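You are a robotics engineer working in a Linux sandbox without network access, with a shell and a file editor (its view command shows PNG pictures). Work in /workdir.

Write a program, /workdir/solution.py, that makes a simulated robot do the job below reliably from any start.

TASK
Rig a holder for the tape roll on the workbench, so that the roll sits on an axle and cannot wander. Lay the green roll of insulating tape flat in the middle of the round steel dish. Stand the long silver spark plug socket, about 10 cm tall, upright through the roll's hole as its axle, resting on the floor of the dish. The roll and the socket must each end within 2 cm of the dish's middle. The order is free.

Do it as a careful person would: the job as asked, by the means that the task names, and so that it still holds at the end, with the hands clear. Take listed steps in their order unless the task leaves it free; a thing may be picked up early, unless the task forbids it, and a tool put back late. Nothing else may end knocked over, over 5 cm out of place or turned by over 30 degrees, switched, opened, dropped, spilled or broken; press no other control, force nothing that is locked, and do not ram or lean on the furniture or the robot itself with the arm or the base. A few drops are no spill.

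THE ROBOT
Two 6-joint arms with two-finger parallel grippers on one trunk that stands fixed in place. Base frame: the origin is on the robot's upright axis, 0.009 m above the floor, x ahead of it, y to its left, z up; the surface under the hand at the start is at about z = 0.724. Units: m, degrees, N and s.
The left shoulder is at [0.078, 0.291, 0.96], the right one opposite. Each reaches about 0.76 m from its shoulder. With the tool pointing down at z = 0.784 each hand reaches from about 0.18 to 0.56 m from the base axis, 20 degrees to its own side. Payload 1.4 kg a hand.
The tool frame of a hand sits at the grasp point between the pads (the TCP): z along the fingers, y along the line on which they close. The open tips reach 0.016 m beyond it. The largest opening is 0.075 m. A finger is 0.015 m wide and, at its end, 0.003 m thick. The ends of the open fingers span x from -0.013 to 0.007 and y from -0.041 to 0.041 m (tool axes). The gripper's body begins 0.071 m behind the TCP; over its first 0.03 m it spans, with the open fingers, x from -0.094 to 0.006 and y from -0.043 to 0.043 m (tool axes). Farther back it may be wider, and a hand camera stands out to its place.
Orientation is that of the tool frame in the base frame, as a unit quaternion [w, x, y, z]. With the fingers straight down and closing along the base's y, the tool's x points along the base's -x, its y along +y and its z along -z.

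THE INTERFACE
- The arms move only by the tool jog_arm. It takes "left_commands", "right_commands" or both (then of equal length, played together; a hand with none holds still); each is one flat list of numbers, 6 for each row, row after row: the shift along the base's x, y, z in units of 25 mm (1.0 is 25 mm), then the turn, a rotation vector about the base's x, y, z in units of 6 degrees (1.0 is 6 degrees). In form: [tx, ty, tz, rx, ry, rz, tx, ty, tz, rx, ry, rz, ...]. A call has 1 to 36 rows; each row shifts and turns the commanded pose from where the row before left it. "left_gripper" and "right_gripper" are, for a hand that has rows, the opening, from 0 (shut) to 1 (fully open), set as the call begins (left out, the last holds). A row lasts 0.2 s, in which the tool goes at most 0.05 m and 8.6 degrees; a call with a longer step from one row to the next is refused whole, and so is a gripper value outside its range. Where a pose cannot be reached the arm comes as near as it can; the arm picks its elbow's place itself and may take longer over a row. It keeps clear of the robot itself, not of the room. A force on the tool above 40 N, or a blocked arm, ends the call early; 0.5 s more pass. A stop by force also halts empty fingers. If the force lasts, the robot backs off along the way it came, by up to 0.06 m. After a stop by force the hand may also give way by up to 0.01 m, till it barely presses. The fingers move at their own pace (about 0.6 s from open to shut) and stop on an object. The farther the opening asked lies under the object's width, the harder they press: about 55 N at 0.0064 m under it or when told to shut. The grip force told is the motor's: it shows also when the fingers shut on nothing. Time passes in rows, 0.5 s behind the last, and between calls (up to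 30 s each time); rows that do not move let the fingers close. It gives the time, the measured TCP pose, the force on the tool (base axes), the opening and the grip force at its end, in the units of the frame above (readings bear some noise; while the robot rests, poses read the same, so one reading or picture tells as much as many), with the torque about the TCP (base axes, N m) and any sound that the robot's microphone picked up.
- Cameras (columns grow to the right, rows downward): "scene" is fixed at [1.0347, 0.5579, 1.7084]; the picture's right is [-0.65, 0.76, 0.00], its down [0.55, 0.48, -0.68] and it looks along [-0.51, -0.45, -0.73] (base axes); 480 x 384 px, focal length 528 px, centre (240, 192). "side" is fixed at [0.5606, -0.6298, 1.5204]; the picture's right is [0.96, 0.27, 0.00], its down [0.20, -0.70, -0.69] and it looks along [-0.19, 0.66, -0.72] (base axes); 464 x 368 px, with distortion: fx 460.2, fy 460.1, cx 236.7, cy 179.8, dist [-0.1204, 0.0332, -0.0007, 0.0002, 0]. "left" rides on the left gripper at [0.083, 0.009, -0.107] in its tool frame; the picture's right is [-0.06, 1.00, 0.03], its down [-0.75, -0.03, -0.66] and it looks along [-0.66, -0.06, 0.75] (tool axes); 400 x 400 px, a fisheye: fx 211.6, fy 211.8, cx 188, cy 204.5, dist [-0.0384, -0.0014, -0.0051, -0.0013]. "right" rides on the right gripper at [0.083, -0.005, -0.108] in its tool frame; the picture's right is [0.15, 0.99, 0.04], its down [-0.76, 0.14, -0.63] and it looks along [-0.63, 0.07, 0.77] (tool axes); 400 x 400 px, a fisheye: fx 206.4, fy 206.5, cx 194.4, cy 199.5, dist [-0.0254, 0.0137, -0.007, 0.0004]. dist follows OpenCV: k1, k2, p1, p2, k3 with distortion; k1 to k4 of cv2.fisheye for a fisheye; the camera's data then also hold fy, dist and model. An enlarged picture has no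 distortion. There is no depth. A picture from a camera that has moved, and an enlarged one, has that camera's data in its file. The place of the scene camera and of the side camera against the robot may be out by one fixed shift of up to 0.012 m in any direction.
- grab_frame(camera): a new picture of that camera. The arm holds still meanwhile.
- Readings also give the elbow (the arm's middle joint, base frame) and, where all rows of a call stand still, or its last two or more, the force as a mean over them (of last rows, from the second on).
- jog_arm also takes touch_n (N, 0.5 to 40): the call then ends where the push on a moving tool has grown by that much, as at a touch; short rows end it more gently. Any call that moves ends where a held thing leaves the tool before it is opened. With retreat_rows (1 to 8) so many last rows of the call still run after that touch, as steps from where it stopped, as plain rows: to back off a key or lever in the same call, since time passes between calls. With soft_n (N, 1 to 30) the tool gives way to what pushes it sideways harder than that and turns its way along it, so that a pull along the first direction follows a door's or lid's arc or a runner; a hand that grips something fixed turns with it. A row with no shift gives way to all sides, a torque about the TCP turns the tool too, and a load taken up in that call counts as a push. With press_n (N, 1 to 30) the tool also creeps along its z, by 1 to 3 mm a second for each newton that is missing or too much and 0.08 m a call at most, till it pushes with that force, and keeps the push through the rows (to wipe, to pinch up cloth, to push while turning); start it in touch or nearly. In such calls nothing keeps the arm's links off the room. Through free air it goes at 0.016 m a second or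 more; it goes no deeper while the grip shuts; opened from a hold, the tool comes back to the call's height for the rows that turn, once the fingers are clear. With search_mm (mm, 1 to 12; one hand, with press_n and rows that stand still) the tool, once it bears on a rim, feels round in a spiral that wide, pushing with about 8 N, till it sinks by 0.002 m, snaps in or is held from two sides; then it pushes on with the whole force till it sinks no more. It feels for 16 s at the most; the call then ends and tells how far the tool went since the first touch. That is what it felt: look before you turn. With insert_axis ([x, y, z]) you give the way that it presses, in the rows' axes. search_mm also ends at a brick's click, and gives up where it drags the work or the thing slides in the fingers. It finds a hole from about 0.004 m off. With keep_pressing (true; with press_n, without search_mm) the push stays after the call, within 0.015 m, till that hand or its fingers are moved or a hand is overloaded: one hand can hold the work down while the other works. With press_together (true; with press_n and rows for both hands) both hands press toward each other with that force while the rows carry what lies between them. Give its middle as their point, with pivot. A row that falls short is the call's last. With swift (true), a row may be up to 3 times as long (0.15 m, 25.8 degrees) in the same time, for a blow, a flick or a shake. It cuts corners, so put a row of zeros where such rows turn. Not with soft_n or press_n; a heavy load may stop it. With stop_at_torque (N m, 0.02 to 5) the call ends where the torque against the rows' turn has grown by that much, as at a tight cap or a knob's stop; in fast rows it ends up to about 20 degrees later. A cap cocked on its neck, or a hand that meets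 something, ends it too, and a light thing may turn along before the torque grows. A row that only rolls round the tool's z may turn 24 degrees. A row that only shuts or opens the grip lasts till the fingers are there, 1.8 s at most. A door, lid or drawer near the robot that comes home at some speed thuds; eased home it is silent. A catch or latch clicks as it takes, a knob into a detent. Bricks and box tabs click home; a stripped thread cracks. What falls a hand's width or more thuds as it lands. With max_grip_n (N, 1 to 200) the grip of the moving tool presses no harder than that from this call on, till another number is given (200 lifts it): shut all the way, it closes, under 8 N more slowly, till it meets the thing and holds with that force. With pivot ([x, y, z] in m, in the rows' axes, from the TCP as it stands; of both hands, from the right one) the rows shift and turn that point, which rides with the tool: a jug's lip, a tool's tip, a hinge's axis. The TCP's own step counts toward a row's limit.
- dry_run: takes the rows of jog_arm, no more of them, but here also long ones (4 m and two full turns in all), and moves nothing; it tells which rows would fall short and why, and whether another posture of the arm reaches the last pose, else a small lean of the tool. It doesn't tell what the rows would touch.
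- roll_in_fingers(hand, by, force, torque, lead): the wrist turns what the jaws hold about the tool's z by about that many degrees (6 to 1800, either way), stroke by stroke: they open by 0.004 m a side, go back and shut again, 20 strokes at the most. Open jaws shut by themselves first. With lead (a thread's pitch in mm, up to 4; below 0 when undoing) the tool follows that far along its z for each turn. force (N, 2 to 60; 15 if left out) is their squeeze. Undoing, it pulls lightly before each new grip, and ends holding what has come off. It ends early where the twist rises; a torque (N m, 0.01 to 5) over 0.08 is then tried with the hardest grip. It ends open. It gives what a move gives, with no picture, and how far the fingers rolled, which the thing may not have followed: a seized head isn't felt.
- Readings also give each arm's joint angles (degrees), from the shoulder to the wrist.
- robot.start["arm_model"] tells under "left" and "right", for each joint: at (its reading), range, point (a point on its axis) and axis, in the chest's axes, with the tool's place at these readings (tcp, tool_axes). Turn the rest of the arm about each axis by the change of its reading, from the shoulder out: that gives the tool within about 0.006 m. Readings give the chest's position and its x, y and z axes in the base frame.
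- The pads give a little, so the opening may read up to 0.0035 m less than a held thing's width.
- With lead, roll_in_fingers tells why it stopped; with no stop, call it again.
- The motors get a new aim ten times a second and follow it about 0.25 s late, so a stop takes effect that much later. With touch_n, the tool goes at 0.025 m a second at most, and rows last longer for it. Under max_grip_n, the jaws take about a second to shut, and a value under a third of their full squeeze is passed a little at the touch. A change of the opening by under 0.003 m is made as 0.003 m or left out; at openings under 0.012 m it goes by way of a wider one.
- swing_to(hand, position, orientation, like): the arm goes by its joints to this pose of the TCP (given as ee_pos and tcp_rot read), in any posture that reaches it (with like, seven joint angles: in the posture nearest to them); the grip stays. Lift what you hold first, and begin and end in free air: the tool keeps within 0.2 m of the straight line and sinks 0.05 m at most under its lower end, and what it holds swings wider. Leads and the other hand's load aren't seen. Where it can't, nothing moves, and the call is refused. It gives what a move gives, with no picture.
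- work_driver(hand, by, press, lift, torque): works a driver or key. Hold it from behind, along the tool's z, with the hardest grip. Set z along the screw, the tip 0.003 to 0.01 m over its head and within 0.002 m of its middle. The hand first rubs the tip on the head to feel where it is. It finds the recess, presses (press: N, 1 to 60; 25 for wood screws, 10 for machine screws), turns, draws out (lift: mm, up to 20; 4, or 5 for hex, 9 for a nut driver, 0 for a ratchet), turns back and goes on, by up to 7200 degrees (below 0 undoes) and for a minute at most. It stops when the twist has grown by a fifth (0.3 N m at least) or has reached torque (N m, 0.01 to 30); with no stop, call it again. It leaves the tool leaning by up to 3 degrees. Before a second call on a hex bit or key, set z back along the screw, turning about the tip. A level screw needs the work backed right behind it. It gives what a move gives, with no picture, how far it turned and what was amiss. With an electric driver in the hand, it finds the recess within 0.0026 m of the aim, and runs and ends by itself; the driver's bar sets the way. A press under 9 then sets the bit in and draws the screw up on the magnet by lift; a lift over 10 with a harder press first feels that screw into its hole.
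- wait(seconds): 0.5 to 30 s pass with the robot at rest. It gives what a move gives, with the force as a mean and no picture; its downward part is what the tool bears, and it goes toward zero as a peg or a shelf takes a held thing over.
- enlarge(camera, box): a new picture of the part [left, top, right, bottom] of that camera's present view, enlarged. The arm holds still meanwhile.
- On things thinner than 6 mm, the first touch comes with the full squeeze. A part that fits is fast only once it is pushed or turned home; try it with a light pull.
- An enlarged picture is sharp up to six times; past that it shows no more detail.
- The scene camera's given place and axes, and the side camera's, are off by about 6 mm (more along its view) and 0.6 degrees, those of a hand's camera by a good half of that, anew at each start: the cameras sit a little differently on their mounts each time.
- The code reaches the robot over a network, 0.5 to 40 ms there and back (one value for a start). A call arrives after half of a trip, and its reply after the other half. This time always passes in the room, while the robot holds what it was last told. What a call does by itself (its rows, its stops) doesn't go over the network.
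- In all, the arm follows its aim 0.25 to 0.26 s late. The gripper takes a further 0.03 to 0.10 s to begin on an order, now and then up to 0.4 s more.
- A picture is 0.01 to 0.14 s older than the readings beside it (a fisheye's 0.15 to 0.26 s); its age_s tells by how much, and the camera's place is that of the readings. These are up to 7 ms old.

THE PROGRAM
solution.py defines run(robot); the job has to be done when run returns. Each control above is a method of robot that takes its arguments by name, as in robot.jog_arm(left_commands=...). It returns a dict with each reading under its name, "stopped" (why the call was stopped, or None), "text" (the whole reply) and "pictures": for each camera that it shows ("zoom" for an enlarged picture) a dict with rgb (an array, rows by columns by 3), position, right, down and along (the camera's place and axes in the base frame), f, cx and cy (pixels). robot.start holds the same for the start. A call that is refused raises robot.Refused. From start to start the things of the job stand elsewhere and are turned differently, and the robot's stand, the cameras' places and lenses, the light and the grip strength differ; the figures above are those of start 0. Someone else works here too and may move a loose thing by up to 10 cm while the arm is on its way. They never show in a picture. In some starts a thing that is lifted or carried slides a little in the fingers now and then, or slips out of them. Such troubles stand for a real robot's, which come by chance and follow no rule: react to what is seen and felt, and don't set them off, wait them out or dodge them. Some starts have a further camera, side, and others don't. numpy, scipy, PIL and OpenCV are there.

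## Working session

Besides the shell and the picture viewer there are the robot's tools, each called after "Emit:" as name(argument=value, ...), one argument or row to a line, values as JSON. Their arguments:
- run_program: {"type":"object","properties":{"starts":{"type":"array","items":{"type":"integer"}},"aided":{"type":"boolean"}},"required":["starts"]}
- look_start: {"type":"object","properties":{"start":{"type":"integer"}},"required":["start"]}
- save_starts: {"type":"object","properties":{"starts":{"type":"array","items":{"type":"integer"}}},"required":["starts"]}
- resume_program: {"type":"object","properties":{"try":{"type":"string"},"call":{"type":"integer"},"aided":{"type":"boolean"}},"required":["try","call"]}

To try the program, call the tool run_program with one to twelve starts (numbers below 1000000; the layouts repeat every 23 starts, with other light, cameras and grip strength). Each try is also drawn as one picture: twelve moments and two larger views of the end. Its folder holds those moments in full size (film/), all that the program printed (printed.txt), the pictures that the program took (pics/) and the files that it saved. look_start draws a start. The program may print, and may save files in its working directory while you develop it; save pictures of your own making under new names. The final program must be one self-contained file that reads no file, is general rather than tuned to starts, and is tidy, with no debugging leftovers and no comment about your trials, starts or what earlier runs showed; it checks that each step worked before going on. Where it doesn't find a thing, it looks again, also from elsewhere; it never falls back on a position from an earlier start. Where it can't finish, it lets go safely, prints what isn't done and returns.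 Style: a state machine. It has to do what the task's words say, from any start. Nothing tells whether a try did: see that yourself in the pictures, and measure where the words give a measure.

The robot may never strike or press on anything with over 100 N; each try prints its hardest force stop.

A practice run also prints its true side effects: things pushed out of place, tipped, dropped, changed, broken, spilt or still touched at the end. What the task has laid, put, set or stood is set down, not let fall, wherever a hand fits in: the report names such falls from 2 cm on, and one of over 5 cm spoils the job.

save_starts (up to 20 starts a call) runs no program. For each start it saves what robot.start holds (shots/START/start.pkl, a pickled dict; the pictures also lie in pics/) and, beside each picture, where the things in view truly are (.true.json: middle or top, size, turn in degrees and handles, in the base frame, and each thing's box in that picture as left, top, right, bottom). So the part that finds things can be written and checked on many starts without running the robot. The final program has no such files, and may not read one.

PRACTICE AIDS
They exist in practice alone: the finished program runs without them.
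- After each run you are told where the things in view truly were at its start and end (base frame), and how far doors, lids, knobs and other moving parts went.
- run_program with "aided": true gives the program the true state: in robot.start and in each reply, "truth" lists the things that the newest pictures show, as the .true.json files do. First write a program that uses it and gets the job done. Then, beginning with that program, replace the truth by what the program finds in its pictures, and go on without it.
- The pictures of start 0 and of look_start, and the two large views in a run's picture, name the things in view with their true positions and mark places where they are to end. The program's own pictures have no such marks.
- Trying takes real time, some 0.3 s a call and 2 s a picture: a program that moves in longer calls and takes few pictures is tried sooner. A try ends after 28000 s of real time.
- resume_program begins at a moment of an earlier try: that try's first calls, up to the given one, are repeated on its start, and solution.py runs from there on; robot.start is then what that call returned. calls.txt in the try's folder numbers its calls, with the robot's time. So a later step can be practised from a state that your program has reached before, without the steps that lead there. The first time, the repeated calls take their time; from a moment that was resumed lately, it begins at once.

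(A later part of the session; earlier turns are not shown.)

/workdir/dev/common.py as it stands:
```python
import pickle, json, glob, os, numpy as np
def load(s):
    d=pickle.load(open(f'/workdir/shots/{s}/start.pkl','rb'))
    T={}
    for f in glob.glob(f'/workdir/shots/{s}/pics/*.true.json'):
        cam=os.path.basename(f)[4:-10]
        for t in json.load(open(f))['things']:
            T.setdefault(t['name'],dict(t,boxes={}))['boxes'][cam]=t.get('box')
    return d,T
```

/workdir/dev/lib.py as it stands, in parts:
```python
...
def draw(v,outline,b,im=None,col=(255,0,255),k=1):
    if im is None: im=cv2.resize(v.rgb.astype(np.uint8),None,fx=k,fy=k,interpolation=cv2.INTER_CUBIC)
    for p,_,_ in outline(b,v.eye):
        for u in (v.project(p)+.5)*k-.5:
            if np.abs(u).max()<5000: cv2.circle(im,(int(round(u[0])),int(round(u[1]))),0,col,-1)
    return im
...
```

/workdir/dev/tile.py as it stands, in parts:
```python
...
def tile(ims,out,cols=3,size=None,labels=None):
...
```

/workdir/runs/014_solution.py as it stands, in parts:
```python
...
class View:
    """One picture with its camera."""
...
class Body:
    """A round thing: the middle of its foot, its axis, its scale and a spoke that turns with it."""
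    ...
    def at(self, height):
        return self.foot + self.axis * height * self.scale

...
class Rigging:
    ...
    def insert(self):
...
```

```bash
cd /workdir && cat src/f_job.py
```

```text
# ---------------------------------------------------------------- the job

class State(Enum):
    SURVEY = auto()
    DECIDE = auto()
    PICK = auto()
    SET_ASIDE = auto()
    LAY = auto()
    INSERT = auto()
    WITHDRAW = auto()
    GIVE_UP = auto()
    END = auto()


class Rigging:
    """The state machine. Each state is the method of its name and returns the next state."""

    MAX_SETBACKS, MAX_CARRIES = 10, 14
    CENTRED = 0.016  # from the dish's middle; leaves a margin for the cameras

    def __init__(self, robot):
        self.robot = robot
        self.hands = [Hand(robot, name) for name in ("left", "right")]
        self.cameras = [Camera(robot, name) for name in ("scene", "side") if name in robot.start["pictures"]]
        self.bench = self.scale = None
        self.things = {}
        self.corners = None  # where the things first stood
        self.job = None
        self.held = None  # the carried thing, in tool axes
        self.carries = 0
        self.setbacks = []

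    def run(self):
        state = State.SURVEY
        while state is not State.END:
            try:
                state = getattr(self, state.name.lower())()
            except (Trouble, self.robot.Refused) as trouble:
                print(f"{state.name}: {trouble}")
                self.setbacks.append(trouble)
                state = State.WITHDRAW if len(self.setbacks) < self.MAX_SETBACKS else State.GIVE_UP

    # ---- states

    def survey(self):
        """Find all that is not in the hand, if need be from other viewpoints."""
        missing = [kind for kind in (DISH, TAPE, SOCKET) if not (self.held and kind is self.job.kind)]
        for cameras in self.viewpoints():
            if self.bench or self.gauge(cameras):
                missing = [kind for kind in missing if not self.locate(kind, cameras)]
            if not missing:
                self.corners = self.corners or [self.things[kind].foot for kind in (DISH, TAPE, SOCKET)]
                return State.DECIDE
        print("Not found:", ", ".join(kind.name for kind in missing))
        self.things = without(self.things, *missing)
        return State.GIVE_UP

    def decide(self):
        if not self.held:
            if not self.undone():
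                print("Done: the roll lies in the middle of the dish and the socket stands through it.")
                return State.END
            self.carries += 1
            if self.carries > self.MAX_CARRIES:
                return State.GIVE_UP
            planner = Planner(self.hands, self.things, self.cameras[0].frame(), self.corners)
            if self.things[SOCKET].upright:
                self.job = planner.toward_dish(SOCKET if self.in_dish(self.things[TAPE].foot) else TAPE)
            else:
                self.job = cheapest(planner.rightings())
            return State.PICK
        if self.job.aside:
            return State.SET_ASIDE
        return State.LAY if self.job.kind is TAPE else State.INSERT

    def pick(self):
        kind, hand = self.job.kind, self.job.hand
        body = self.things[kind]
        for other in self.hands:
            if other is not hand:
                self.park(other)
        rot = self.best_grasp()[1]
        self.find_from_above(kind, rot @ turn([0, np.radians(max(lean_against(rot[2]) - 35, 0)), 0]))
        pos, rot = self.best_grasp()
        self.travel(hand, pos, rot)
        self.watch_neighbours(pos, kind)
        hover = max(0.05 if kind is TAPE else 0.07, body.at(kind.height)[2] + 0.06 - (pos + rot @ hand.lens)[2])
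        hand.move(hand.within_reach(self.drawn_back(kind, pos + hover * UP, rot, 45), rot), rot)
        self.align(kind)
        if apart(hand.within_reach(pos, rot), pos) > 0.01:
            raise Trouble(f"the {kind.name} is out of this grasp's reach")
        hand.settle(hand.within_reach(pos + 0.04 * UP, rot), rot, 0.002)
        if hand.lower(pos, rot) > 0.008:
            raise Trouble(f"the fingers did not get down round the {kind.name}")
        hand.grip(0.0, kind.weight * self.scale ** 3, max_grip_n=30 if kind is TAPE else 200)
        self.held = body.gripped(hand.pos, hand.rot)
        self.check_grip()
        self.rise(hand)
        self.check_grip()
        return State.DECIDE

    def set_aside(self):
        """Put the held thing on a bare spot, for another grasp or to clear the way."""
        hand = self.job.hand
        pos, rot = self.stance(self.job.aside, without(self.things, self.job.kind))
        self.travel(hand, pos, rot)
        self.watch_neighbours(pos)
        hand.settle(hand.within_reach(pos + 0.03 * UP, rot), rot, 0.005)
        self.set_down(pos, rot)
        return State.WITHDRAW

    def lay(self):
        hand = self.job.hand
        pos, rot = self.come_over_dish(TILTS)
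        hand.move(hand.within_reach(pos + 0.075 * UP, rot), rot)
        self.align(DISH)
        pos, rot = self.stance(self.seat(), without(self.things, TAPE, DISH), TILTS)
        hand.settle(hand.within_reach(pos + 0.04 * UP, rot), rot, 0.003)
        self.set_down(pos, rot)
        return State.WITHDRAW

    def insert(self):
        hand, tape = self.job.hand, self.things[TAPE]
        rot = self.come_over_dish()[1]

        def pose(foot):
            upright = turn(np.cross(rot @ self.held.axis, UP)) @ rot
            return foot - upright @ self.held.foot, upright

        hole = tape.at(TAPE_H)
        for look in range(12):
            pos, upright = pose(hole + (0.012 if look else 0.035) * UP)
            hand.settle(hand.within_reach(pos, upright), upright, 0.001 if look else 0.003)
            self.measure_socket_and_roll()
            pos, upright = pose(tape.at(0.4 * TAPE_H))
            if look and apart(pos, hand.pos) < 0.002 and hand.lower(pos, upright) < 0.005:
                break
        else:
            raise Trouble("the socket does not go into the roll's hole")
        pos, upright = pose(self.things[DISH].at(SEAT_H))
        steps = 2 + int(apart(pos, hand.pos) / 0.005)
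        for step in np.linspace(hand.pos, hand.within_reach(pos + 0.006 * UP, upright), steps)[1:]:
            hand.move(step, upright)  # the socket draws the roll to the very middle
        self.set_down(pos, upright)
        return State.WITHDRAW

    def withdraw(self):
        """Take the working hand up and out of the cameras' way."""
        if self.job:
            hand = self.job.hand
            if self.held and self.grip_holds():
                self.travel(hand, *self.stance(self.things[self.job.kind], {}))
            else:
                self.held = None
                if hand.opening < 0.9 * JAW_OPEN:
                    hand.grip(1.0)
                self.park(hand, hand.home)
        return State.SURVEY

    def give_up(self):
        try:
            if self.held and self.grip_holds():
                self.job = self.job._replace(aside=self.things[self.job.kind])
                self.set_aside()
            self.withdraw()
        except (Trouble, self.robot.Refused) as trouble:
            print(f"GIVE_UP: {trouble}")
        print("Not done:", "; ".join(self.undone() or ["the result could not be confirmed"]))
        return State.END

    # ---- looking

    def viewpoints(self):
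        """Cameras to search with: as the arms stand, then with each hand in turn looking round."""
        yield self.cameras
        for hand in self.hands:
            self.park(hand)
        for hand in self.hands:
            for outward in (40, 0, -35, 70):
                self.park(hand, np.sign(hand.base[1]) * outward)
                yield [*self.cameras, hand]
            self.park(hand)

    def gauge(self, cameras):
        """The bench's height and the things' scale, from how large the roll looks."""
        level = self.hands[0].base[2] - 0.16
        seen = {camera: camera.search(TAPE, Plan(), level, level / BENCH_H, 3, depth=0.1) for camera in cameras}
        seen = {camera: body for camera, body in seen.items() if body}
        if not seen:
            return False
        self.scale = np.mean([body.view.eye[2] / (BENCH_H + (body.view.eye - body.foot)[2] / body.scale) for body in seen.values()])
        self.bench = BENCH_H * self.scale
        feet = {camera: body.view.eye + (body.foot - body.view.eye) * self.scale / body.scale for camera, body in seen.items()}
        self.things[TAPE] = Body(flat(np.mean(list(feet.values()), axis=0)) + self.bench * UP, UP, self.scale)
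        for camera, foot in feet.items():
            camera.offset += foot - self.things[TAPE].foot
        return True

    def locate(self, kind, cameras):
        """Look where the thing was, then everywhere; the socket may also have fallen over."""
        def sightings():
            if kind in self.things:
                yield from (camera.measure(kind, [self.things[kind]]) for camera in cameras)
            for guise in (SOCKET, FALLEN) if kind is SOCKET else (kind,):
                yield from (camera.search(guise, Plan(), self.bench, self.scale, 5) for camera in cameras)

        body = next(filter(None, (self.resting(kind, seen) for seen in sightings() if seen)), None)
        if body:
            self.things[kind] = body
        return body is not None

    def resting(self, kind, body):
        """The body, moved along its line of sight to the height of what it rests on."""
        def foot_on(floor):
            return flat(at_height(body.view.eye, body.at(kind.height), floor + kind.height * self.scale)) + floor * UP

        if body.upright:
            seated = foot_on(self.bench + SEAT_H * self.scale)
            return Body(seated if kind is not DISH and self.in_dish(seated) else foot_on(self.bench), UP, self.scale)
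        if not ends_of(body):
            return None
        foot, top = (flat(at_height(body.view.eye, end, self.bench + SOCKET_R * self.scale)) for end in ends_of(body))
        return lying_socket((foot + top) / 2 + self.bench * UP, unit(top - foot), self.scale)

    def seat(self):
        return Body(self.things[DISH].at(SEAT_H), UP, self.scale)

    def in_dish(self, point):
        return DISH in self.things and apart(point, self.things[DISH].foot) < FLOOR_R * self.scale

    def undone(self):
        feet = {kind: body.foot for kind, body in self.things.items() if body.upright}

        def near(a, b, distance):
            return a in feet and b in feet and apart(feet[a], feet[b]) < distance

        goals = {"the roll is not in the middle of the dish": near(TAPE, DISH, self.CENTRED),
                 "the socket does not stand through it there": near(SOCKET, DISH, self.CENTRED) and near(SOCKET, TAPE, 0.012)}
        return [text for text, reached in goals.items() if not reached]

    def drawn_back(self, kind, pos, rot, cone):
        """The place, back from this one, at which the thing is within that angle of the hand camera's axis."""
        hand = self.job.hand
        sight = rot @ hand.lens_axes[2]
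        places = pos - np.outer(np.arange(0, 0.3, 0.01), unit(flat(sight)))
        cosines = unit(self.things[kind].at(kind.height / 2) - places - rot @ hand.lens) @ sight
        return places[np.argmax(cosines > np.cos(np.radians(cone)))]

    def search_near(self, kind, tries):
        known = self.things[kind]
        plan = Plan(mark(kind, known)[:2], (0.16, 0.16))
        guise, floor = (kind, known.foot[2]) if known.upright else (FALLEN, self.bench)
        return self.job.hand.search(guise, plan, floor, self.scale, tries)

    def find_from_above(self, kind, rot):
        """Bring the thing into the hand camera's view, and correct the hand's pose by it."""
        hand = self.job.hand
        above = flat(mark(kind, self.things[kind])) + self.cruising(hand, rot) * UP
        self.travel(hand, self.drawn_back(kind, above, rot, 36), rot)
        self.correct(kind, self.search_near(kind, 2) or hand.measure(kind, [self.things[kind]]), 0.045)

    def align(self, kind, levelling=1.0):
        """Correct the hand's pose by a close look at the thing."""
        self.correct(kind, self.job.hand.measure(kind, [self.things[kind]]) or self.search_near(kind, 1), 0.022, levelling)

    def correct(self, kind, body, leeway, levelling=1.0):
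        """Make the hand's pose agree with its view of a thing whose pose is known."""
        hand, known = self.job.hand, self.things[kind]
        if not body:
            raise Trouble(f"the hand's camera does not find the {kind.name}")
        tilt = np.cross(body.axis, known.axis) * np.sign(body.axis @ known.axis)
        level = turn(tilt @ hand.rot * (0.5 if kind is SOCKET else levelling))
        error = hand.pos + hand.rot @ level @ hand.rot.T @ (mark(kind, body) - hand.pos) - mark(kind, known)
        if norm(error) > leeway or norm(tilt) > 0.25:
            raise Trouble(f"the {kind.name} is not where it was")
        hand.skew, hand.offset = hand.skew @ level, hand.offset + error

    def watch_neighbours(self, place, *others):
        """Before the hand goes down, see that nothing near has been moved."""
        for kind, known in without(self.things, self.job.kind, *others).items():
            if apart(known.foot, place) < 0.28 + kind.radius and self.locate(kind, self.cameras):
                if apart(known.foot, self.things[kind].foot) > 0.015:
                    raise Trouble(f"the {kind.name} is not where it was")

    def measure_socket_and_roll(self):
        """See where the roll's hole is and how the socket sits in the fingers; it may have slid."""
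        hand = self.job.hand
        self.check_grip()
        self.align(TAPE, levelling=0.0)
        known = self.held.carried(hand.pos, hand.rot)
        view = hand.zoom(known.at(0.4 * SOCKET_H), 0.065)
        socket = max((fit(view, shaft_outline, known.moved(np.r_[-slide * known.axis, 0, 0, 0]), 0.004, 3)
                      for slide in (0.0, 0.01)), key=lambda body: body.match)
        if socket.match > 0.35:
            self.held = socket.gripped(hand.pos, hand.rot)

    # ---- moving

    def cruising(self, hand, rot):
        """The TCP's height at which hand and load pass over the things."""
        return self.bench + SOCKET_H * self.scale + 0.045 + hand.hang(rot) if self.bench else hand.base[2] + 0.08

    def rise(self, hand):
        for _ in range(2):
            height = self.cruising(hand, hand.rot)
            if hand.pos[2] < height - 0.012:
                hand.move(hand.within_reach(flat(hand.pos) + height * UP, hand.rot), hand.rot, 0.1)

    def travel(self, hand, pos, rot):
        """Rise, then go over the things to above that place."""
        self.rise(hand)
        hand.move(hand.within_reach(flat(pos) + max(pos[2], self.cruising(hand, rot)) * UP, rot), rot)

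    def park(self, hand, heading=None):
        """Hold the hand high and near its shoulder; by default turned outward."""
        if heading is None:
            heading = np.sign(hand.base[1]) * 40
        rot = tool_axes(heading, 20)
        pos = flat(hand.base) + turn(np.radians(heading) * UP) @ [0.28, 0, self.cruising(hand, rot) + 0.09]
        if norm(hand.pos - pos) > 0.03:
            self.travel(hand, pos, rot)

    def best_grasp(self):
        kind = self.job.kind
        pos, rot, cost = grasps(self.job.hand, kind, self.things[kind], self.things, self.job.leans)
        best = np.unravel_index(np.argmin(cost + self.job.onward[:, None]), cost.shape)
        return pos[best], rot[best]

    def stance(self, goal, things, tilts=np.zeros(1)):
        """The best pose of the hand that brings the held thing to that goal."""
        hand = self.job.hand
        rot = holds(hand, goal, lean_against(self.held.axis) + tilts)
        pos = goal.foot - rot @ self.held.foot
        scraping = np.maximum(self.bench + 0.003 + hand.hang(rot) - pos[..., 2], 0) * (tilts[:, None] > 0)
        cost = strain(hand, pos, rot, things) + 0.1 * tilts[:, None] + 500 * scraping
        best = np.unravel_index(np.argmin(cost), cost.shape)
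        return pos[best], rot[best]

    def come_over_dish(self, *tilts):
        """Find the dish with the hand's camera and go above it; tell the pose that ends in its middle."""
        seat, things = self.seat(), without(self.things, self.job.kind, TAPE, DISH)
        self.find_from_above(DISH, self.stance(seat, things, *tilts)[1])
        self.watch_neighbours(seat.foot, TAPE, DISH)
        pos, rot = self.stance(seat, things, *tilts)
        if apart(self.job.hand.within_reach(pos, rot), pos) > (0.015 if self.job.kind is TAPE else 0.003):
            self.job = self.job._replace(aside=self.things[self.job.kind])
            raise Trouble("the dish is out of this grasp's reach")
        self.travel(self.job.hand, pos, rot)
        self.check_grip()
        return pos, rot

    def set_down(self, pos, rot):
        """Lower the held thing until it is borne, near the height expected, and only then let go."""
        hand, doubt = self.job.hand, 0.02
        skid = 0.002 * unit(flat(pos - hand.base))  # the soft wrist yields outward as it presses
        gap = hand.lower(pos - skid - doubt * UP, rot) - doubt
        self.check_grip()
        if gap > doubt:
            raise Trouble(f"the {self.job.kind.name} has come to rest too high")
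        left = self.held.carried(flat(hand.pos) + pos[2] * UP, hand.rot)
        self.things[self.job.kind] = Body(left.foot, UP if left.upright else flat(left.axis), self.scale)
        self.held = None
        hand.grip(1.0)

    def grip_holds(self):
        return -0.008 < self.job.hand.opening - 2 * self.job.kind.radius * self.scale < 0.003

    def check_grip(self):
        if not self.grip_holds():
            raise Trouble(f"the {self.job.kind.name} is not in the fingers")


def run(robot):
    Rigging(robot).run()
```

```bash
cd /workdir && cat dev/lib.py dev/spy.py dev/build.sh dev/lg.sh dev/pic.py dev/tile.py
```

```text
import glob
from common import *
from tile import tile
for _f in sorted(glob.glob('/workdir/src/[a-y]_*.py')): exec(compile(open(_f).read(),_f,'exec'))
np.set_printoptions(linewidth=200,suppress=True,precision=4)
def draw(v,outline,b,im=None,col=(255,0,255),k=1):
    if im is None: im=cv2.resize(v.rgb.astype(np.uint8),None,fx=k,fy=k,interpolation=cv2.INTER_CUBIC)
    for p,_,_ in outline(b,v.eye):
        for u in (v.project(p)+.5)*k-.5:
            if np.abs(u).max()<5000: cv2.circle(im,(int(round(u[0])),int(round(u[1]))),0,col,-1)
    return im
def tscale(T):
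    T={t['name']:t for t in T.values()}
    d=T['steel parts dish']['size']; return (d[0]+d[1]+T['spark plug socket']['size'][2])/(0.1562+0.1522+0.1)
def tbody(t,s): return Body(t['centre'][:2]+[t['foot_top_z'][0]],UP,s)
NT,ND,NS='insulating tape','steel parts dish','spark plug socket'
def calibrate(items,make,x0,sig,iters=4,minmatch=.5):
    """items: (view, extra, guess, shift, tilt); make(x,extra)->outline"""
    x=np.array(x0,float); sig=np.ones(len(x))*sig
    for it in range(iters):
        A=np.diag(sig**-2.); bb=(np.array(x0)-x)/sig**2; res=[];B=[]
        for v,extra,g,sh,ti in items:
            o=make(x,extra); b=fit(v,o,g,sh,ti); B.append(b)
            if b.match<minmatch: continue
            e=Edges(v,o,b,6); spread=np.r_[np.ones(3)*sh,np.radians(np.ones(3)*ti)]
            wts=e.strength*np.exp(-e.place**2/(2*2.0**2)); k=wts.argmax(1); rows=np.arange(len(k)); w=wts[rows,k]; r=np.where(w>0,e.place[rows,k],0)
            J=np.array([np.sum((v.project(np.vstack([c[0] for c in make(x+d,extra)(b,v.eye)]))-e.pixels)*e.normals,1)/1e-5 for d in 1e-5*np.eye(len(x))]).T
            S=e.slope; Hpp=(S.T*w)@S+np.diag(spread**-2.); Hpx=(S.T*w)@J; gp=(S.T*w)@r-np.r_[b.foot-g.foot,np.cross(g.axis,b.axis)]/spread**2
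            K=np.linalg.solve(Hpp,Hpx).T
            A+=(J.T*w)@J-K@Hpx; bb+=(J.T*w)@r-K@gp; res.append((np.sqrt((w*r*r).sum()/w.sum()),b.match))
        x+=np.linalg.solve(A,bb); print(it,len(res),len(items),np.mean(res,0),(x*1000).round(2))
    return x,B
def hview(l):
    v=View(l['pic'])
    if l['cam'] in('left','right'): v.eye,v.axes=l['pos']+l['rot']@l['lens'],l['lens_axes']@l['rot'].T
    return v


# ======== development wrapper
import pickle, time, traceback
_run=run
NOSIDE=False
TOPPLE=False
def instrument(pr,T):
    np.set_printoptions(precision=4,suppress=True,linewidth=220)
    mm=lambda v:(np.asarray(v)*1000).round(1)
    def wrap(cls,name,after=None,before=None):
        f=getattr(cls,name)
        def g(*a,**k):
            if before: before(*a,**k)
            r=f(*a,**k)
            if after: after(r,*a,**k)
            return r
        setattr(cls,name,g)
    tr=lambda:' '.join(f"{n[0]}{T[n]['centre']}t{T[n].get('tilt')}" for n in('insulating tape','steel parts dish','spark plug socket') if n in T)
    for st in State:
        if st is not State.END: wrap(Rigging,st.name.lower(),before=lambda s,st=st:pr('==',st.name,tr()))
    wrap(Rigging,'survey',lambda r,s:pr(' things',{k.name:(b.foot.round(3),b.axis.round(2)) if b.axis[2]<.999 else b.foot.round(3) for k,b in s.things.items()},s.scale))
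    wrap(Rigging,'decide',lambda r,s:s.job and r is State.PICK and pr(' job',round(s.job.cost,2),s.job.kind.name,s.job.hand.name,s.job.aside and (s.job.aside.foot.round(3),s.job.aside.axis.round(2))))
    wrap(Hand,'move',lambda r,s,p,R,*a,**k:pr('      mv',s.name[0],p.round(3),'lean %.0f'%np.degrees(np.arccos(-R[2,2])),mm(s.pos-p),np.degrees(turn_between(R,s.rot)).round(1),s.reading[s.name+'_contact_force'],s.opening))
    wrap(Hand,'lower',lambda r,s,*a,**k:pr('  lower gap',mm(r),tr()))
    wrap(Hand,'grip',lambda r,s,*a,**k:pr('  grip',s.opening))
    wrap(Rigging,'correct',lambda r,s,k,*a,**kw:pr('  correct',k.name,'offset',mm(s.job.hand.offset),'skew',np.degrees(turn_between(np.eye(3),s.job.hand.skew)).round(1)))
    wrap(Rigging,'measure_socket_and_roll',lambda r,s:pr('  held',mm(s.held.foot),s.held.axis.round(3),'foot-hole',mm(s.held.carried(s.job.hand.pos,s.job.hand.rot).foot-s.things[TAPE].at(TAPE_H)),'tape-dish',mm(s.things[TAPE].foot-s.things[DISH].foot),tr()))
    def topple(r,s,*a,**k):
        if TOPPLE and 0.02<s.opening<0.035 and not T.get('toppled'):
            T['toppled']=1; rng=np.random.default_rng(int(s.pos[0]*1e4))
            for _ in range(99):
                way=compass(36)[rng.integers(36)]; R=turn(np.cross(UP,way)*np.radians(24)); p=s.pos+(R@UP-UP)*0.078+0.006*UP
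                if way[0]>-0.6+1.0*(s.pos[0]<0.4) and s.inverse(p[None],(R@s.rot)[None])[1][0]>0 and s.hang(R@s.rot)<0.06: break
            pr('TOPPLE',way); s.move(p,R@s.rot,0.03); s.grip(1.0); raise Trouble('toppled on purpose')
    wrap(Hand,'grip',topple)
    G=Camera.measure.__globals__; of=G['fit']
    def f2(view,o,g,*a,**k):
        b=of(view,o,g,*a,**k); pr('    fit',o.__name__[:6],'%.2f'%b.match,b.matches.round(2)[:11],'at',b.foot.round(3),'moved',mm(b.foot-g.foot).round(0),np.degrees(b.axis[:2]).round(1)); FITS.append((view,o,g,b)); return b
    G['fit']=f2
FITS=[]
def run(robot):
    T={}; rec=[]; F=open('log.txt','w')
    def pr(*a): print(f'{len(rec):3d}',*a,file=F); F.flush()
    def upd(r):
        for t in r.get('truth',[]): T[t['name']]=t
    upd(robot.start)
    class Spy:
        start=dict(robot.start); Refused=robot.Refused
        if NOSIDE: start['pictures']={k:v for k,v in start['pictures'].items() if k!='side'}
        def __getattr__(s,n):
            f=getattr(robot,n)
            def g(**k):
                r=f(**k); upd(r); rec.append((n,k,r if n in('grab_frame','enlarge') else {a:b for a,b in r.items() if a!='pictures'}))
                odd=[x for x in r if x not in robot.start and x!='truth' and 'mean' not in x and 'allow' not in x]
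                if r.get('stopped') or (odd and n=='jog_arm'): pr('  !!',r.get('stopped'),{x:r[x] for x in odd})
                return r
            return g
    instrument(pr,T)
    import builtins
    globals()['print']=lambda *a,**k:(builtins.print(*a,**k),None if k else pr('PRINT',*a))
    try: _run(Spy())
    finally:
        for n,k,r in rec:
            for p in r.get('pictures',{}).values(): p['rgb']=cv2.imencode('.png',p['rgb'])[1]
        pickle.dump((Spy.start,rec),open('rec.pkl','wb'))
#!/bin/sh
cd /workdir; cat src/[a-y]_*.py > solution.py
[ "$1" = dev ] && cat dev/spy.py >> solution.py
[ "$1" = noside ] && sed 's/^NOSIDE=False/NOSIDE=True/' dev/spy.py >> solution.py
[ "$1" = topple ] && sed 's/^TOPPLE=False/TOPPLE=True/' dev/spy.py >> solution.py
python -c "import ast;ast.parse(open('/workdir/solution.py').read())"; wc -l solution.py
#!/bin/sh
# compact log: run folder, optional from and to call numbers
awk -v a=${2:-0} -v b=${3:-9999} '$1>=a && $1<=b' /workdir/runs/$1/log.txt | grep -v "allow\| fit " | awk '/ mv /{last=$0; next} {if(last && ($0 ~ /lower gap|PRINT/)) print last; last=""; print}' | grep -v "== DECIDE\|== WITHDRAW" | cut -c1-200
"""python dev/pic.py out cols run:call run:call ..."""
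import pickle,sys,cv2,numpy as np
sys.path.insert(0,'/workdir/dev')
from tile import tile
ims=[];C={}
for a in sys.argv[3:]:
    r,c=a.split(':')
    if r not in C: C[r]=pickle.load(open(f'/workdir/runs/{r}/rec.pkl','rb'))[1]
    c=int(c)
    while 'pictures' not in C[r][c-1][2]: c-=1
    for p in C[r][c-1][2]['pictures'].values(): ims.append(cv2.imdecode(p['rgb'],1)); break
tile(ims,sys.argv[1],int(sys.argv[2]),labels=sys.argv[3:])
import cv2,numpy as np,sys
def tile(ims,out,cols=3,size=None,labels=None):
    h=max(i.shape[0] for i in ims); w=max(i.shape[1] for i in ims)
    rows=(len(ims)+cols-1)//cols
    M=np.zeros((rows*h,cols*w,3),np.uint8)
    for k,i in enumerate(ims):
        if i.ndim==2: i=np.dstack([i]*3)
        y,x=k//cols*h,k%cols*w
        M[y:y+i.shape[0],x:x+i.shape[1]]=i
        if labels: cv2.putText(M,str(labels[k]),(x+4,y+14),0,0.5,(255,255,0),1)
    if size: M=cv2.resize(M,None,fx=size,fy=size,interpolation=cv2.INTER_AREA)
    cv2.imwrite(out,M[...,::-1])
if __name__=='__main__':
    fs=sys.argv[3:]
    tile([cv2.imread(f)[...,::-1] for f in fs],sys.argv[1],int(sys.argv[2]),labels=[f.split('/')[-1][:-4] for f in fs])
```

```bash
cd /workdir && cat > dev/l0.py <<'E'
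import pickle,glob,numpy as np
for f in sorted(glob.glob('runs/014_start*/looks.pkl')):
    L=pickle.load(open(f,'rb'))
    print(f,len(L))
    for l in L:
        t=l['truth']
        s=l['things'].get('socket')
        print('  ',l['i'],l['what'],l['cam'], None if s is None else np.round(s[1],2), end=';')
    print()
print(L[-1]['truth'], L[-1]['aim'])
E
python dev/l0.py | cut -c1-2500
```

```text
runs/014_start13/looks.pkl 236
   1 frame scene None;   2 zoom scene None;   3 frame side None;   4 zoom side None;   5 zoom side None;   6 frame scene None;   7 zoom scene None;   8 zoom scene None;   9 frame scene None;   10 zoom scene None;   11 frame scene [0. 0. 1.];   15 frame left [0. 0. 1.];   16 zoom left [0. 0. 1.];   18 zoom scene [0. 0. 1.];   19 zoom scene [0. 0. 1.];   22 zoom left [0. 0. 1.];   34 zoom scene [0. 0. 1.];   35 zoom scene [0. 0. 1.];   36 zoom scene [0. 0. 1.];   37 frame scene [0. 0. 1.];   40 frame left [0. 0. 1.];   41 zoom left [0. 0. 1.];   43 zoom scene [0. 0. 1.];   44 zoom scene [0. 0. 1.];   47 zoom left [0. 0. 1.];   59 frame left [0. 0. 1.];   60 zoom left [0. 0. 1.];   61 zoom scene [0. 0. 1.];   65 zoom left [0. 0. 1.];   78 zoom scene [0. 0. 1.];   79 zoom scene [0. 0. 1.];   80 zoom scene [0. 0. 1.];   81 frame scene [0. 0. 1.];   84 frame left [0. 0. 1.];   85 zoom left [0. 0. 1.];   87 zoom scene [0. 0. 1.];   88 zoom scene [0. 0. 1.];   91 zoom left [0. 0. 1.];   105 zoom scene [0. 0. 1.];   106 zoom scene [0. 0. 1.];   107 zoom scene [0. 0. 1.];   108 zoom side [0. 0. 1.];   109 frame scene [0. 0. 1.];   110 zoom scene [0. 0. 1.];   111 zoom scene [0. 0. 1.];   112 zoom scene [0. 0. 1.];   113 zoom scene [0. 0. 1.];   114 zoom scene [0. 0. 1.];   115 frame side [0. 0. 1.];   116 zoom side [0. 0. 1.];   117 zoom side [0. 0. 1.];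   118 zoom side [0. 0. 1.];   119 zoom side [0. 0. 1.];   120 zoom side [0. 0. 1.];   121 frame scene [0. 0. 1.];   122 zoom scene [0. 0. 1.];   123 zoom scene [0. 0. 1.];   124 zoom scene [0. 0. 1.];   125 zoom scene [0. 0. 1.];   126 zoom scene [0. 0. 1.];   127 frame side [0. 0. 1.];   128 zoom side [0. 0. 1.];   130 zoom scene [0. 0. 1.];   131 zoom side [0. 0. 1.];   133 zoom left [0. 0. 1.];   134 frame scene [0. 0. 1.];   135 zoom scene [0. 0. 1.];   136 zoom scene [0. 0. 1.];   137 zoom scene [0. 0. 1.];   138 zoom scene [0. 0. 1.];   139 zoom scene [0. 0. 1.];   140 frame side [0. 0. 1.];   141 zoom side [0. 0. 1.];   142 zoom side [0. 0. 1.];   143 zoom side [0. 0. 1.];   144 zoom side [0. 0. 1.];   145 zoom side [0. 0. 1.];   146 frame left [0. 0. 1.];   147 zoom left [0. 0. 1.];   148 zoom left [0. 0. 1.];   149 zoom left [0. 0. 1.];   150 zoom left [0. 0. 1.];   151 zoom left [0. 0. 1.];   152 frame scene [0. 0. 1.];   153 zoom scene [0. 0. 1.];   154 zoom scene [0. 0. 1.];   155 zoom scene [0. 0. 1.];   156 zoom scene [0. 0. 1.];   157 zoom scene [0. 0. 1.];   158 frame side [0. 0. 1.];   159 zoom side
runs/014_start14/looks.pkl 119
   1 frame scene None;   2 zoom scene None;   3 frame side None;   4 zoom side None;   5 frame scene None;   6 zoom scene None;   7 zoom scene None;   8 frame scene None;   9 zoom scene None;   10 frame scene [0. 0. 1.];   14 frame left [0. 0. 1.];   15 zoom left [0. 0. 1.];   17 zoom scene [0. 0. 1.];   20 zoom left [0. 0. 1.];   32 frame left [0. 0. 1.];   33 zoom left [0. 0. 1.];   34 zoom scene [0. 0. 1.];   38 zoom left [0. 0. 1.];   52 zoom scene [0. 0. 1.];   53 zoom scene [0. 0. 1.];   54 zoom scene [0. 0. 1.];   55 frame scene [0. 0. 1.];   58 frame left [0. 0. 1.];   59 zoom left [0. 0. 1.];   61 zoom scene [0. 0. 1.];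   62 zoom scene [0. 0. 1.];   65 zoom left [0. 0. 1.];   79 zoom scene [0. 0. 1.];   80 zoom scene [0. 0. 1.];   81 zoom scene [0. 0. 1.];   82 zoom side [0. 0. 1.];   83 frame scene [0. 0. 1.];   84 zoom scene [0. 0. 1.];   85 zoom scene [0. 0. 1.];   86 zoom scene [0. 0. 1.];   87 zoom scene [0. 0. 1.];   88 zoom scene [0. 0. 1.];   89 frame side [0. 0. 1.];   90 zoom side [0. 0. 1.];   91 zoom side [0. 0. 1.];   92 zoom side [0. 0. 1.];   93 zoom side [0. 0. 1.];   94 zoom side [0. 0. 1.];   95 frame scene [0. 0. 1.];   96 zoom scene [0. 0. 1.];   97 frame scene [ 0.43 -0.9   0.  ];   100 frame left [ 0.43 -0.9   0.  ];   101 zoom left [ 0.43 -0.9   0.  ];   102 zoom left [ 0.43 -0.9   0.  ];   103 zoom left [ 0.43 -0.9   0.  ];   105 zoom scene [ 0.43 -0.9   0.  ];   106 zoom scene [ 0.43 -0.9   0.  ];   107 zoom scene [ 0.43 -0.9   0.  ];   108 frame scene [ 0.43 -0.9   0.  ];   111 frame left [ 0.43 -0.9   0.  ];   112 zoom left [ 0.43 -0.9   0.  ];   113 zoom left [ 0.43 -0.9   0.  ];   114 zoom left [ 0.43 -0.9   0.  ];   116 zoom scene [ 0.43 -0.9   0.  ];   117 zoom scene [ 0.43 -0.9   0.  ];   118 zoom scene [ 0.43 -0.9   0.  ];   119 frame scene [ 0.43 -0.9   0.  ];   122 frame left [ 0.43 -0.9   0.  ];   123 zoom left [ 0.43 -0.9   0.  ];   124 zoom left [ 0.43 -0.9   0.  ];   125 zoom left [ 0.43 -0.9   0.  ];   127 zoom scene [ 0.43 -0.9   0.  ];   128 zoom scene [ 0.43 -0.9   0.  ];   129 zoom scene [ 0.43 -0.9   0.  ];   130 frame scene [ 0.43 -0.9   0.  ];   133 frame left [ 0.43 -0.9   0.  ];   134 zoom left [ 0.43 -0.9   0.  ];   135 zoom left [ 0.43 -0.9   0.  ];   136 zoom left [ 0.43 -0.9   0.  ];   138 zoom scene [ 0.43 -0.9   0.  ];   139 zoom scene [ 0.43 -0.9   0.  ];   142 zoom left [ 0.43 -0.9   0.  ];   143 frame left [ 0.43 -0.9   0.  ];   144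 zoom left [ 0.43 -0.9   0.  ];   147 zoom scene [ 0.43 -0.
runs/014_start15/looks.pkl 93
   1 frame scene None;   2 zoom scene None;   3 frame side None;   4 zoom side None;   5 frame scene None;   6 zoom scene None;   7 zoom scene None;   8 frame scene None;   9 zoom scene None;   10 frame scene [0. 0. 1.];   14 frame left [0. 0. 1.];   15 zoom left [0. 0. 1.];   17 zoom scene [0. 0. 1.];   20 zoom left [0. 0. 1.];   32 frame left [0. 0. 1.];   33 zoom left [0. 0. 1.];   34 zoom scene [0. 0. 1.];   38 zoom left [0. 0. 1.];   49 zoom scene [0. 0. 1.];   50 zoom scene [0. 0. 1.];   51 zoom scene [0. 0. 1.];   52 frame scene [0. 0. 1.];   55 frame left [0. 0. 1.];   56 zoom left [0. 0. 1.];   58 zoom scene [0. 0. 1.];   59 zoom scene [0. 0. 1.];   62 zoom left [0. 0. 1.];   75 zoom scene [0. 0. 1.];   76 zoom scene [0. 0. 1.];   77 zoom scene [0. 0. 1.];   78 zoom side [0. 0. 1.];   79 frame scene [0. 0. 1.];   80 zoom scene [0. 0. 1.];   81 zoom scene [0. 0. 1.];   82 zoom scene [0. 0. 1.];   83 zoom scene [0. 0. 1.];   84 zoom scene [0. 0. 1.];   85 frame side [0. 0. 1.];   86 zoom side [0. 0. 1.];   87 zoom side [0. 0. 1.];   88 zoom side [0. 0. 1.];   89 zoom side [0. 0. 1.];   90 zoom side [0. 0. 1.];   91 frame scene [0. 0. 1.];   92 zoom scene [0. 0. 1.];   93 zoom scene [0. 0. 1.];   94 zoom scene [0. 0. 1.];   95 zoom scene [0. 0. 1.];   96 frame scene [ 1. -0.  0.];   99 frame left [ 1. -0.  0.];   100 zoom left [ 1. -0.  0.];   102 zoom scene [ 1. -0.  0.];   103 zoom scene [ 1. -0.  0.];   106 zoom left [ 1. -0.  0.];   120 zoom scene [ 1. -0.  0.];   121 zoom scene [ 1. -0.  0.];   130 zoom scene [0. 0. 1.];   131 zoom scene [0. 0. 1.];   132 zoom scene [0. 0. 1.];   133 frame scene [0. 0. 1.];   136 frame left [0. 0. 1.];   137 zoom left [0. 0. 1.];   139 zoom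 scene [0. 0. 1.];   140 zoom scene [0. 0. 1.];   143 zoom left [0. 0. 1.];   155 zoom scene [0. 0. 1.];   156 zoom scene [0. 0. 1.];   157 zoom scene [0. 0. 1.];   158 frame scene [0. 0. 1.];   161 frame left [0. 0. 1.];   162 zoom left [0. 0. 1.];   164 zoom scene [0. 0. 1.];   165 zoom scene [0. 0. 1.];   168 zoom left [0. 0. 1.];   180 frame left [0. 0. 1.];   181 zoom left [0. 0. 1.];   186 zoom left [0. 0. 1.];   187 zoom left [0. 0. 1.];   191 zoom left [0. 0. 1.];   192 zoom left [0. 0. 1.];   195 zoom left [0. 0. 1.];   196 zoom left [0. 0. 1.];   200 zoom left [0. 0. 1.];   201 zoom left [0. 0. 1.];   206 zoom left [0. 0. 1.];   207 zoom left [0. 0. 1.];   213 zoom left [0. 0. 1.];   214 zoom left [0. 0. 1.];   219 zoom left [0. 0. 1.];   220 zoom left [0. 0. 1.];   
runs/014_start16/looks.pkl 114
   1 frame scene None;   2 zoom scene None;   3 frame side None;   4 zoom side None;   5 frame scene None;   6 zoom scene None;   7 zoom scene None;   8 frame scene None;   9 zoom scene None;   10 frame scene [0. 0. 1.];   14 frame right [0. 0. 1.];   15 zoom right [0. 0. 1.];   17 zoom scene [0. 0. 1.];   20 zoom right [0. 0. 1.];   32 frame right [0. 0. 1.];   33 zoom right [0. 0. 1.];   34 zoom scene [0. 0. 1.];   38 zoom right [0. 0. 1.];   51 zoom scene [0. 0. 1.];   52 zoom scene [0. 0. 1.];   53 zoom scene [0. 0. 1.];   54 frame scene [0. 0. 1.];   58 frame left [0. 0. 1.];   59 zoom left [0. 0. 1.];   60 zoom left [0. 0. 1.];   61 zoom left [0. 0. 1.];   63 zoom scene [0. 0. 1.];   64 zoom scene [0. 0. 1.];   65 zoom scene [0. 0. 1.];   66 frame scene [0. 0. 1.];   69 frame left [0. 0. 1.];   70 zoom left [0. 0. 1.];   71 zoom left [0. 0. 1.];   72 zoom left [0. 0. 1.];   74 zoom scene [0. 0. 1.];   75 zoom scene [0. 0. 1.];   76 zoom scene [0. 0. 1.];   77 frame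 scene [0. 0. 1.];   80 frame left [0. 0. 1.];   81 zoom left [0. 0. 1.];   82 zoom left [0. 0. 1.];   83 zoom left [0. 0. 1.];   85 zoom scene [0. 0. 1.];   86 zoom scene [0. 0. 1.];   87 zoom scene [0. 0. 1.];   88 frame scene [0. 0. 1.];   91 frame left [0. 0. 1.];   92 zoom left [0. 0. 1.];   93 zoom left [0. 0. 1.];   94 zoom left [0. 0. 1.];   96 zoom scene [0. 0. 1.];   97 zoom scene [0. 0. 1.];   98 zoom scene [0. 0. 1.];   99 frame scene [0. 0. 1.];   102 frame left [0. 0. 1.];   103 zoom left [0. 0. 1.];   105 zoom scene [0. 0. 1.];   106 zoom scene [0. 0. 1.];   109 zoom left [0. 0. 1.];   110 frame left [0. 0. 1.];   111 zoom left [0. 0. 1.];   124 zoom scene [0. 0. 1.];   125 zoom scene [0. 0. 1.];   126 zoom scene [0. 0. 1.];   127 zoom side [0. 0. 1.];   128 frame scene [0. 0. 1.];   129 zoom scene [0. 0. 1.];   130 zoom scene [0. 0. 1.];   131 zoom scene [0. 0. 1.];   132 zoom scene [0. 0. 1.];   133 zoom scene [0. 0. 1.];   134 frame side [0. 0. 1.];   135 zoom side [0. 0. 1.];   136 zoom side [0. 0. 1.];   137 zoom side [0. 0. 1.];   138 zoom side [0. 0. 1.];   139 zoom side [0. 0. 1.];   140 frame scene [0. 0. 1.];   141 zoom scene [0. 0. 1.];   142 frame scene [0.79 0.62 0.  ];   145 frame left [0.79 0.62 0.  ];   146 zoom left [0.79 0.62 0.  ];   147 zoom left [0.79 0.62 0.  ];   148 zoom left [0.79 0.62 0.  ];   150 zoom scene [0.79 0.62 0.  ];   151 zoom scene [0.79 0.62 0.  ];   152 zoom scene [0.79 0.62 0.  ];   153 frame scene [0.79 0.62 0.  ];   156 frame left [0.
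runs/014_start8/looks.pkl 369
   1 frame scene None;   2 zoom scene None;   3 frame side None;   4 zoom side None;   5 frame scene None;   6 zoom scene None;   7 zoom scene None;   8 frame scene None;   9 zoom scene None;   10 frame scene [0. 0. 1.];   15 frame left [0. 0. 1.];   16 zoom left [0. 0. 1.];   18 zoom scene [0. 0. 1.];   19 zoom scene [0. 0. 1.];   20 zoom side [0. 0. 1.];   23 zoom left [0. 0. 1.];   35 frame left [0. 0. 1.];   36 zoom left [0. 0. 1.];   37 zoom scene [0. 0. 1.];   41 zoom left [0. 0. 1.];   55 zoom scene [0. 0. 1.];   56 zoom scene [0. 0. 1.];   57 zoom scene [0. 0. 1.];   58 frame scene [0. 0. 1.];   61 frame left [0. 0. 1.];   62 zoom left [0. 0. 1.];   64 zoom scene [0. 0. 1.];   65 zoom scene [0. 0. 1.];   68 zoom left [0. 0. 1.];   81 zoom scene [0. 0. 1.];   82 zoom scene [0. 0. 1.];   83 zoom scene [0. 0. 1.];   84 zoom side [0. 0. 1.];   85 frame scene [0. 0. 1.];   86 zoom scene [0. 0. 1.];   87 zoom scene [0. 0. 1.];   88 zoom scene [0. 0. 1.];   89 zoom scene [0. 0. 1.];   90 zoom scene [0. 0. 1.];   91 frame side [0. 0. 1.];   92 zoom side [0. 0. 1.];   93 zoom side [0. 0. 1.];   94 zoom side [0. 0. 1.];   95 zoom side [0. 0. 1.];   96 zoom side [0. 0. 1.];   97 frame scene [0. 0. 1.];   98 zoom scene [0. 0. 1.];   99 zoom scene [0. 0. 1.];   100 zoom scene [0. 0. 1.];   101 zoom scene [0. 0. 1.];   102 zoom scene [0. 0. 1.];   103 frame side [0. 0. 1.];   104 zoom side [0. 0. 1.];   105 zoom side [0. 0. 1.];   106 zoom side [0. 0. 1.];   107 zoom side [0. 0. 1.];   108 zoom side [0. 0. 1.];   110 zoom scene [0. 0. 1.];   111 zoom side [0. 0. 1.];   113 zoom left [0. 0. 1.];   114 frame scene [0. 0. 1.];   115 zoom scene [0. 0. 1.];   116 zoom scene [0. 0. 1.];   117 zoom scene [0. 0. 1.];   118 zoom scene [0. 0. 1.];   119 zoom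 scene [0. 0. 1.];   120 frame side [0. 0. 1.];   121 zoom side [0. 0. 1.];   122 zoom side [0. 0. 1.];   123 zoom side [0. 0. 1.];   124 zoom side [0. 0. 1.];   125 zoom side [0. 0. 1.];   126 frame left [0. 0. 1.];   127 zoom left [0. 0. 1.];   128 zoom left [0. 0. 1.];   129 zoom left [0. 0. 1.];   130 zoom left [0. 0. 1.];   131 zoom left [0. 0. 1.];   132 frame scene [0. 0. 1.];   133 zoom scene [0. 0. 1.];   134 zoom scene [0. 0. 1.];   135 zoom scene [0. 0. 1.];   136 zoom scene [0. 0. 1.];   137 zoom scene [0. 0. 1.];   138 frame side [0. 0. 1.];   139 zoom side [0. 0. 1.];   140 zoom side [0. 0. 1.];   141 zoom side [0. 0. 1.];   142 zoom side [0. 0. 1.];   143 zoom side [0. 0. 1.];   144 frame left [0. 0. 1.]
runs/014_start9/looks.pkl 115
   1 frame scene None;   2 zoom scene None;   3 frame side None;   4 zoom side None;   5 frame scene None;   6 zoom scene None;   7 zoom scene None;   8 frame scene None;   9 zoom scene None;   10 frame scene [0. 0. 1.];   14 frame left [0. 0. 1.];   15 zoom left [0. 0. 1.];   18 zoom scene [0. 0. 1.];   19 zoom scene [0. 0. 1.];   22 zoom left [0. 0. 1.];   35 frame left [0. 0. 1.];   36 zoom left [0. 0. 1.];   37 zoom scene [0. 0. 1.];   41 zoom left [0. 0. 1.];   53 zoom scene [0. 0. 1.];   54 zoom scene [0. 0. 1.];   55 zoom scene [0. 0. 1.];   56 frame scene [0. 0. 1.];   59 frame left [0. 0. 1.];   60 zoom left [0. 0. 1.];   62 zoom scene [0. 0. 1.];   63 zoom scene [0. 0. 1.];   66 zoom left [0. 0. 1.];   80 zoom scene [0. 0. 1.];   81 zoom scene [0. 0. 1.];   82 zoom scene [0. 0. 1.];   83 zoom side [0. 0. 1.];   84 frame scene [0. 0. 1.];   85 zoom scene [0. 0. 1.];   86 zoom scene [0. 0. 1.];   87 zoom scene [0. 0. 1.];   88 zoom scene [0. 0. 1.];   89 zoom scene [0. 0. 1.];   90 frame side [0. 0. 1.];   91 zoom side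 [0. 0. 1.];   92 zoom side [0. 0. 1.];   93 zoom side [0. 0. 1.];   94 zoom side [0. 0. 1.];   95 zoom side [0. 0. 1.];   96 frame scene [0. 0. 1.];   97 zoom scene [0. 0. 1.];   98 frame scene [ 0.83 -0.55  0.  ];   101 frame left [ 0.83 -0.55  0.  ];   102 zoom left [ 0.83 -0.55  0.  ];   103 zoom left [ 0.83 -0.55  0.  ];   104 zoom left [ 0.83 -0.55  0.  ];   106 zoom scene [ 0.83 -0.55  0.  ];   107 zoom scene [ 0.83 -0.55  0.  ];   108 zoom scene [ 0.83 -0.55  0.  ];   109 frame scene [ 0.83 -0.55  0.  ];   112 frame left [ 0.83 -0.55  0.  ];   113 zoom left [ 0.83 -0.55  0.  ];   114 zoom left [ 0.83 -0.55  0.  ];   115 zoom left [ 0.83 -0.55  0.  ];   117 zoom scene [ 0.83 -0.55  0.  ];   118 zoom scene [ 0.83 -0.55  0.  ];   119 zoom scene [ 0.83 -0.55  0.  ];   120 frame scene [ 0.83 -0.55  0.  ];   123 frame left [ 0.83 -0.55  0.  ];   124 zoom left [ 0.83 -0.55  0.  ];   125 zoom left [ 0.83 -0.55  0.  ];   126 zoom left [ 0.83 -0.55  0.  ];   128 zoom scene [ 0.83 -0.55  0.  ];   129 zoom scene [ 0.83 -0.55  0.  ];   130 zoom scene [ 0.83 -0.55  0.  ];   131 frame scene [ 0.83 -0.55  0.  ];   134 frame left [ 0.83 -0.55  0.  ];   135 zoom left [ 0.83 -0.55  0.  ];   136 zoom left [ 0.83 -0.55  0.  ];   137 zoom left [ 0.83 -0.55  0.  ];   139 zoom scene [ 0.83 -0.55  0.  ];   140 zoom scene [ 0.83 -0.55  0.  ];   141 zoom scene [ 0.83 -0.55  0.  ];   142 frame scene [ 0.83 -0.56  0.  ];   145 frame left [ 0.83 -0.56  0. 
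{'name': 'spark plug socket', 'centre': [0.512, 0.003, 0.791], 'size': [0.03, 0.029, 0.099], 'yaw': 55.0, 'tilt': 90, 'foot_top_z': [0.771, 0.811]} [ 0.52253894 -0.01059487  0.78924327]
```

```bash
cd /workdir && cat > dev/l1.py <<'E'
import sys; sys.path.insert(0,'/workdir/dev')
from lib import *
import pickle
def look(run,i,C={}):
    if run not in C: C[run]={l['i']:l for l in pickle.load(open(f'/workdir/runs/014_start{run}/looks.pkl','rb'))}
    l=C[run][i]; p=dict(l['pic'])
    if p['rgb'].ndim<3: p['rgb']=cv2.imdecode(p['rgb'],1)
    v=View(p); v.eye,v.axes=l['eye'],l['axes']
    return l,v
if __name__=='__main__':
    ims=[];lab=[]
    for a in sys.argv[1:]:
        r,i=map(int,a.split(':')); l,v=look(r,i)
        f,ax=l['things']['socket']; b=Body(f,ax,l['scale'])
        im=draw(v,shaft_outline,b) if not b.upright else v.rgb.astype(np.uint8)
        ims.append(cv2.resize(im,(400,400),interpolation=cv2.INTER_AREA)); lab.append(a)
        print(a,l['cam'],v.size,l['truth']['centre'],l['truth']['yaw'],b.at(.05).round(3))
    tile(ims,'/workdir/dev/t.png',4,labels=lab)
E
python dev/l1.py 9:108 9:101 9:104 9:115 14:107 14:100 14:103 14:142 16:152 16:145 16:148 15:103 15:99 15:100 15:106 13:122
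```

```text
9:108 scene [480 384] [0.512, 0.003, 0.791] 55.0 [ 0.523 -0.011  0.789]
9:101 left [400 400] [0.512, 0.003, 0.791] 55.0 [ 0.523 -0.011  0.789]
9:104 left [400 400] [0.512, 0.003, 0.791] 55.0 [ 0.523 -0.011  0.789]
9:115 left [400 400] [0.512, 0.003, 0.791] 55.0 [ 0.523 -0.011  0.789]
14:107 scene [480 384] [0.559, -0.053, 0.716] 25.0 [ 0.569 -0.045  0.719]
14:100 left [400 400] [0.559, -0.053, 0.716] 25.0 [ 0.569 -0.045  0.719]
14:103 left [400 400] [0.559, -0.053, 0.716] 25.0 [ 0.569 -0.045  0.719]
14:142 left [400 400] [0.559, -0.053, 0.716] 25.0 [ 0.569 -0.045  0.719]
16:152 scene [480 384] [0.43, 0.054, 0.755] 127.0 [0.433 0.055 0.752]
16:145 left [400 400] [0.43, 0.054, 0.755] 127.0 [0.433 0.055 0.752]
16:148 left [400 400] [0.43, 0.054, 0.755] 127.0 [0.433 0.055 0.752]
15:103 scene [480 384] [0.357, 0.343, 0.742] 49.0 [0.424 0.405 0.712]
15:99 left [400 400] [0.357, 0.343, 0.742] 49.0 [0.424 0.405 0.712]
15:100 left [400 400] [0.357, 0.343, 0.742] 49.0 [0.424 0.405 0.712]
15:106 left [400 400] [0.357, 0.343, 0.742] 49.0 [0.424 0.405 0.712]
13:122 scene [480 384] [0.516, -0.011, 0.711] 156.0 [0.565 0.046 0.739]
```

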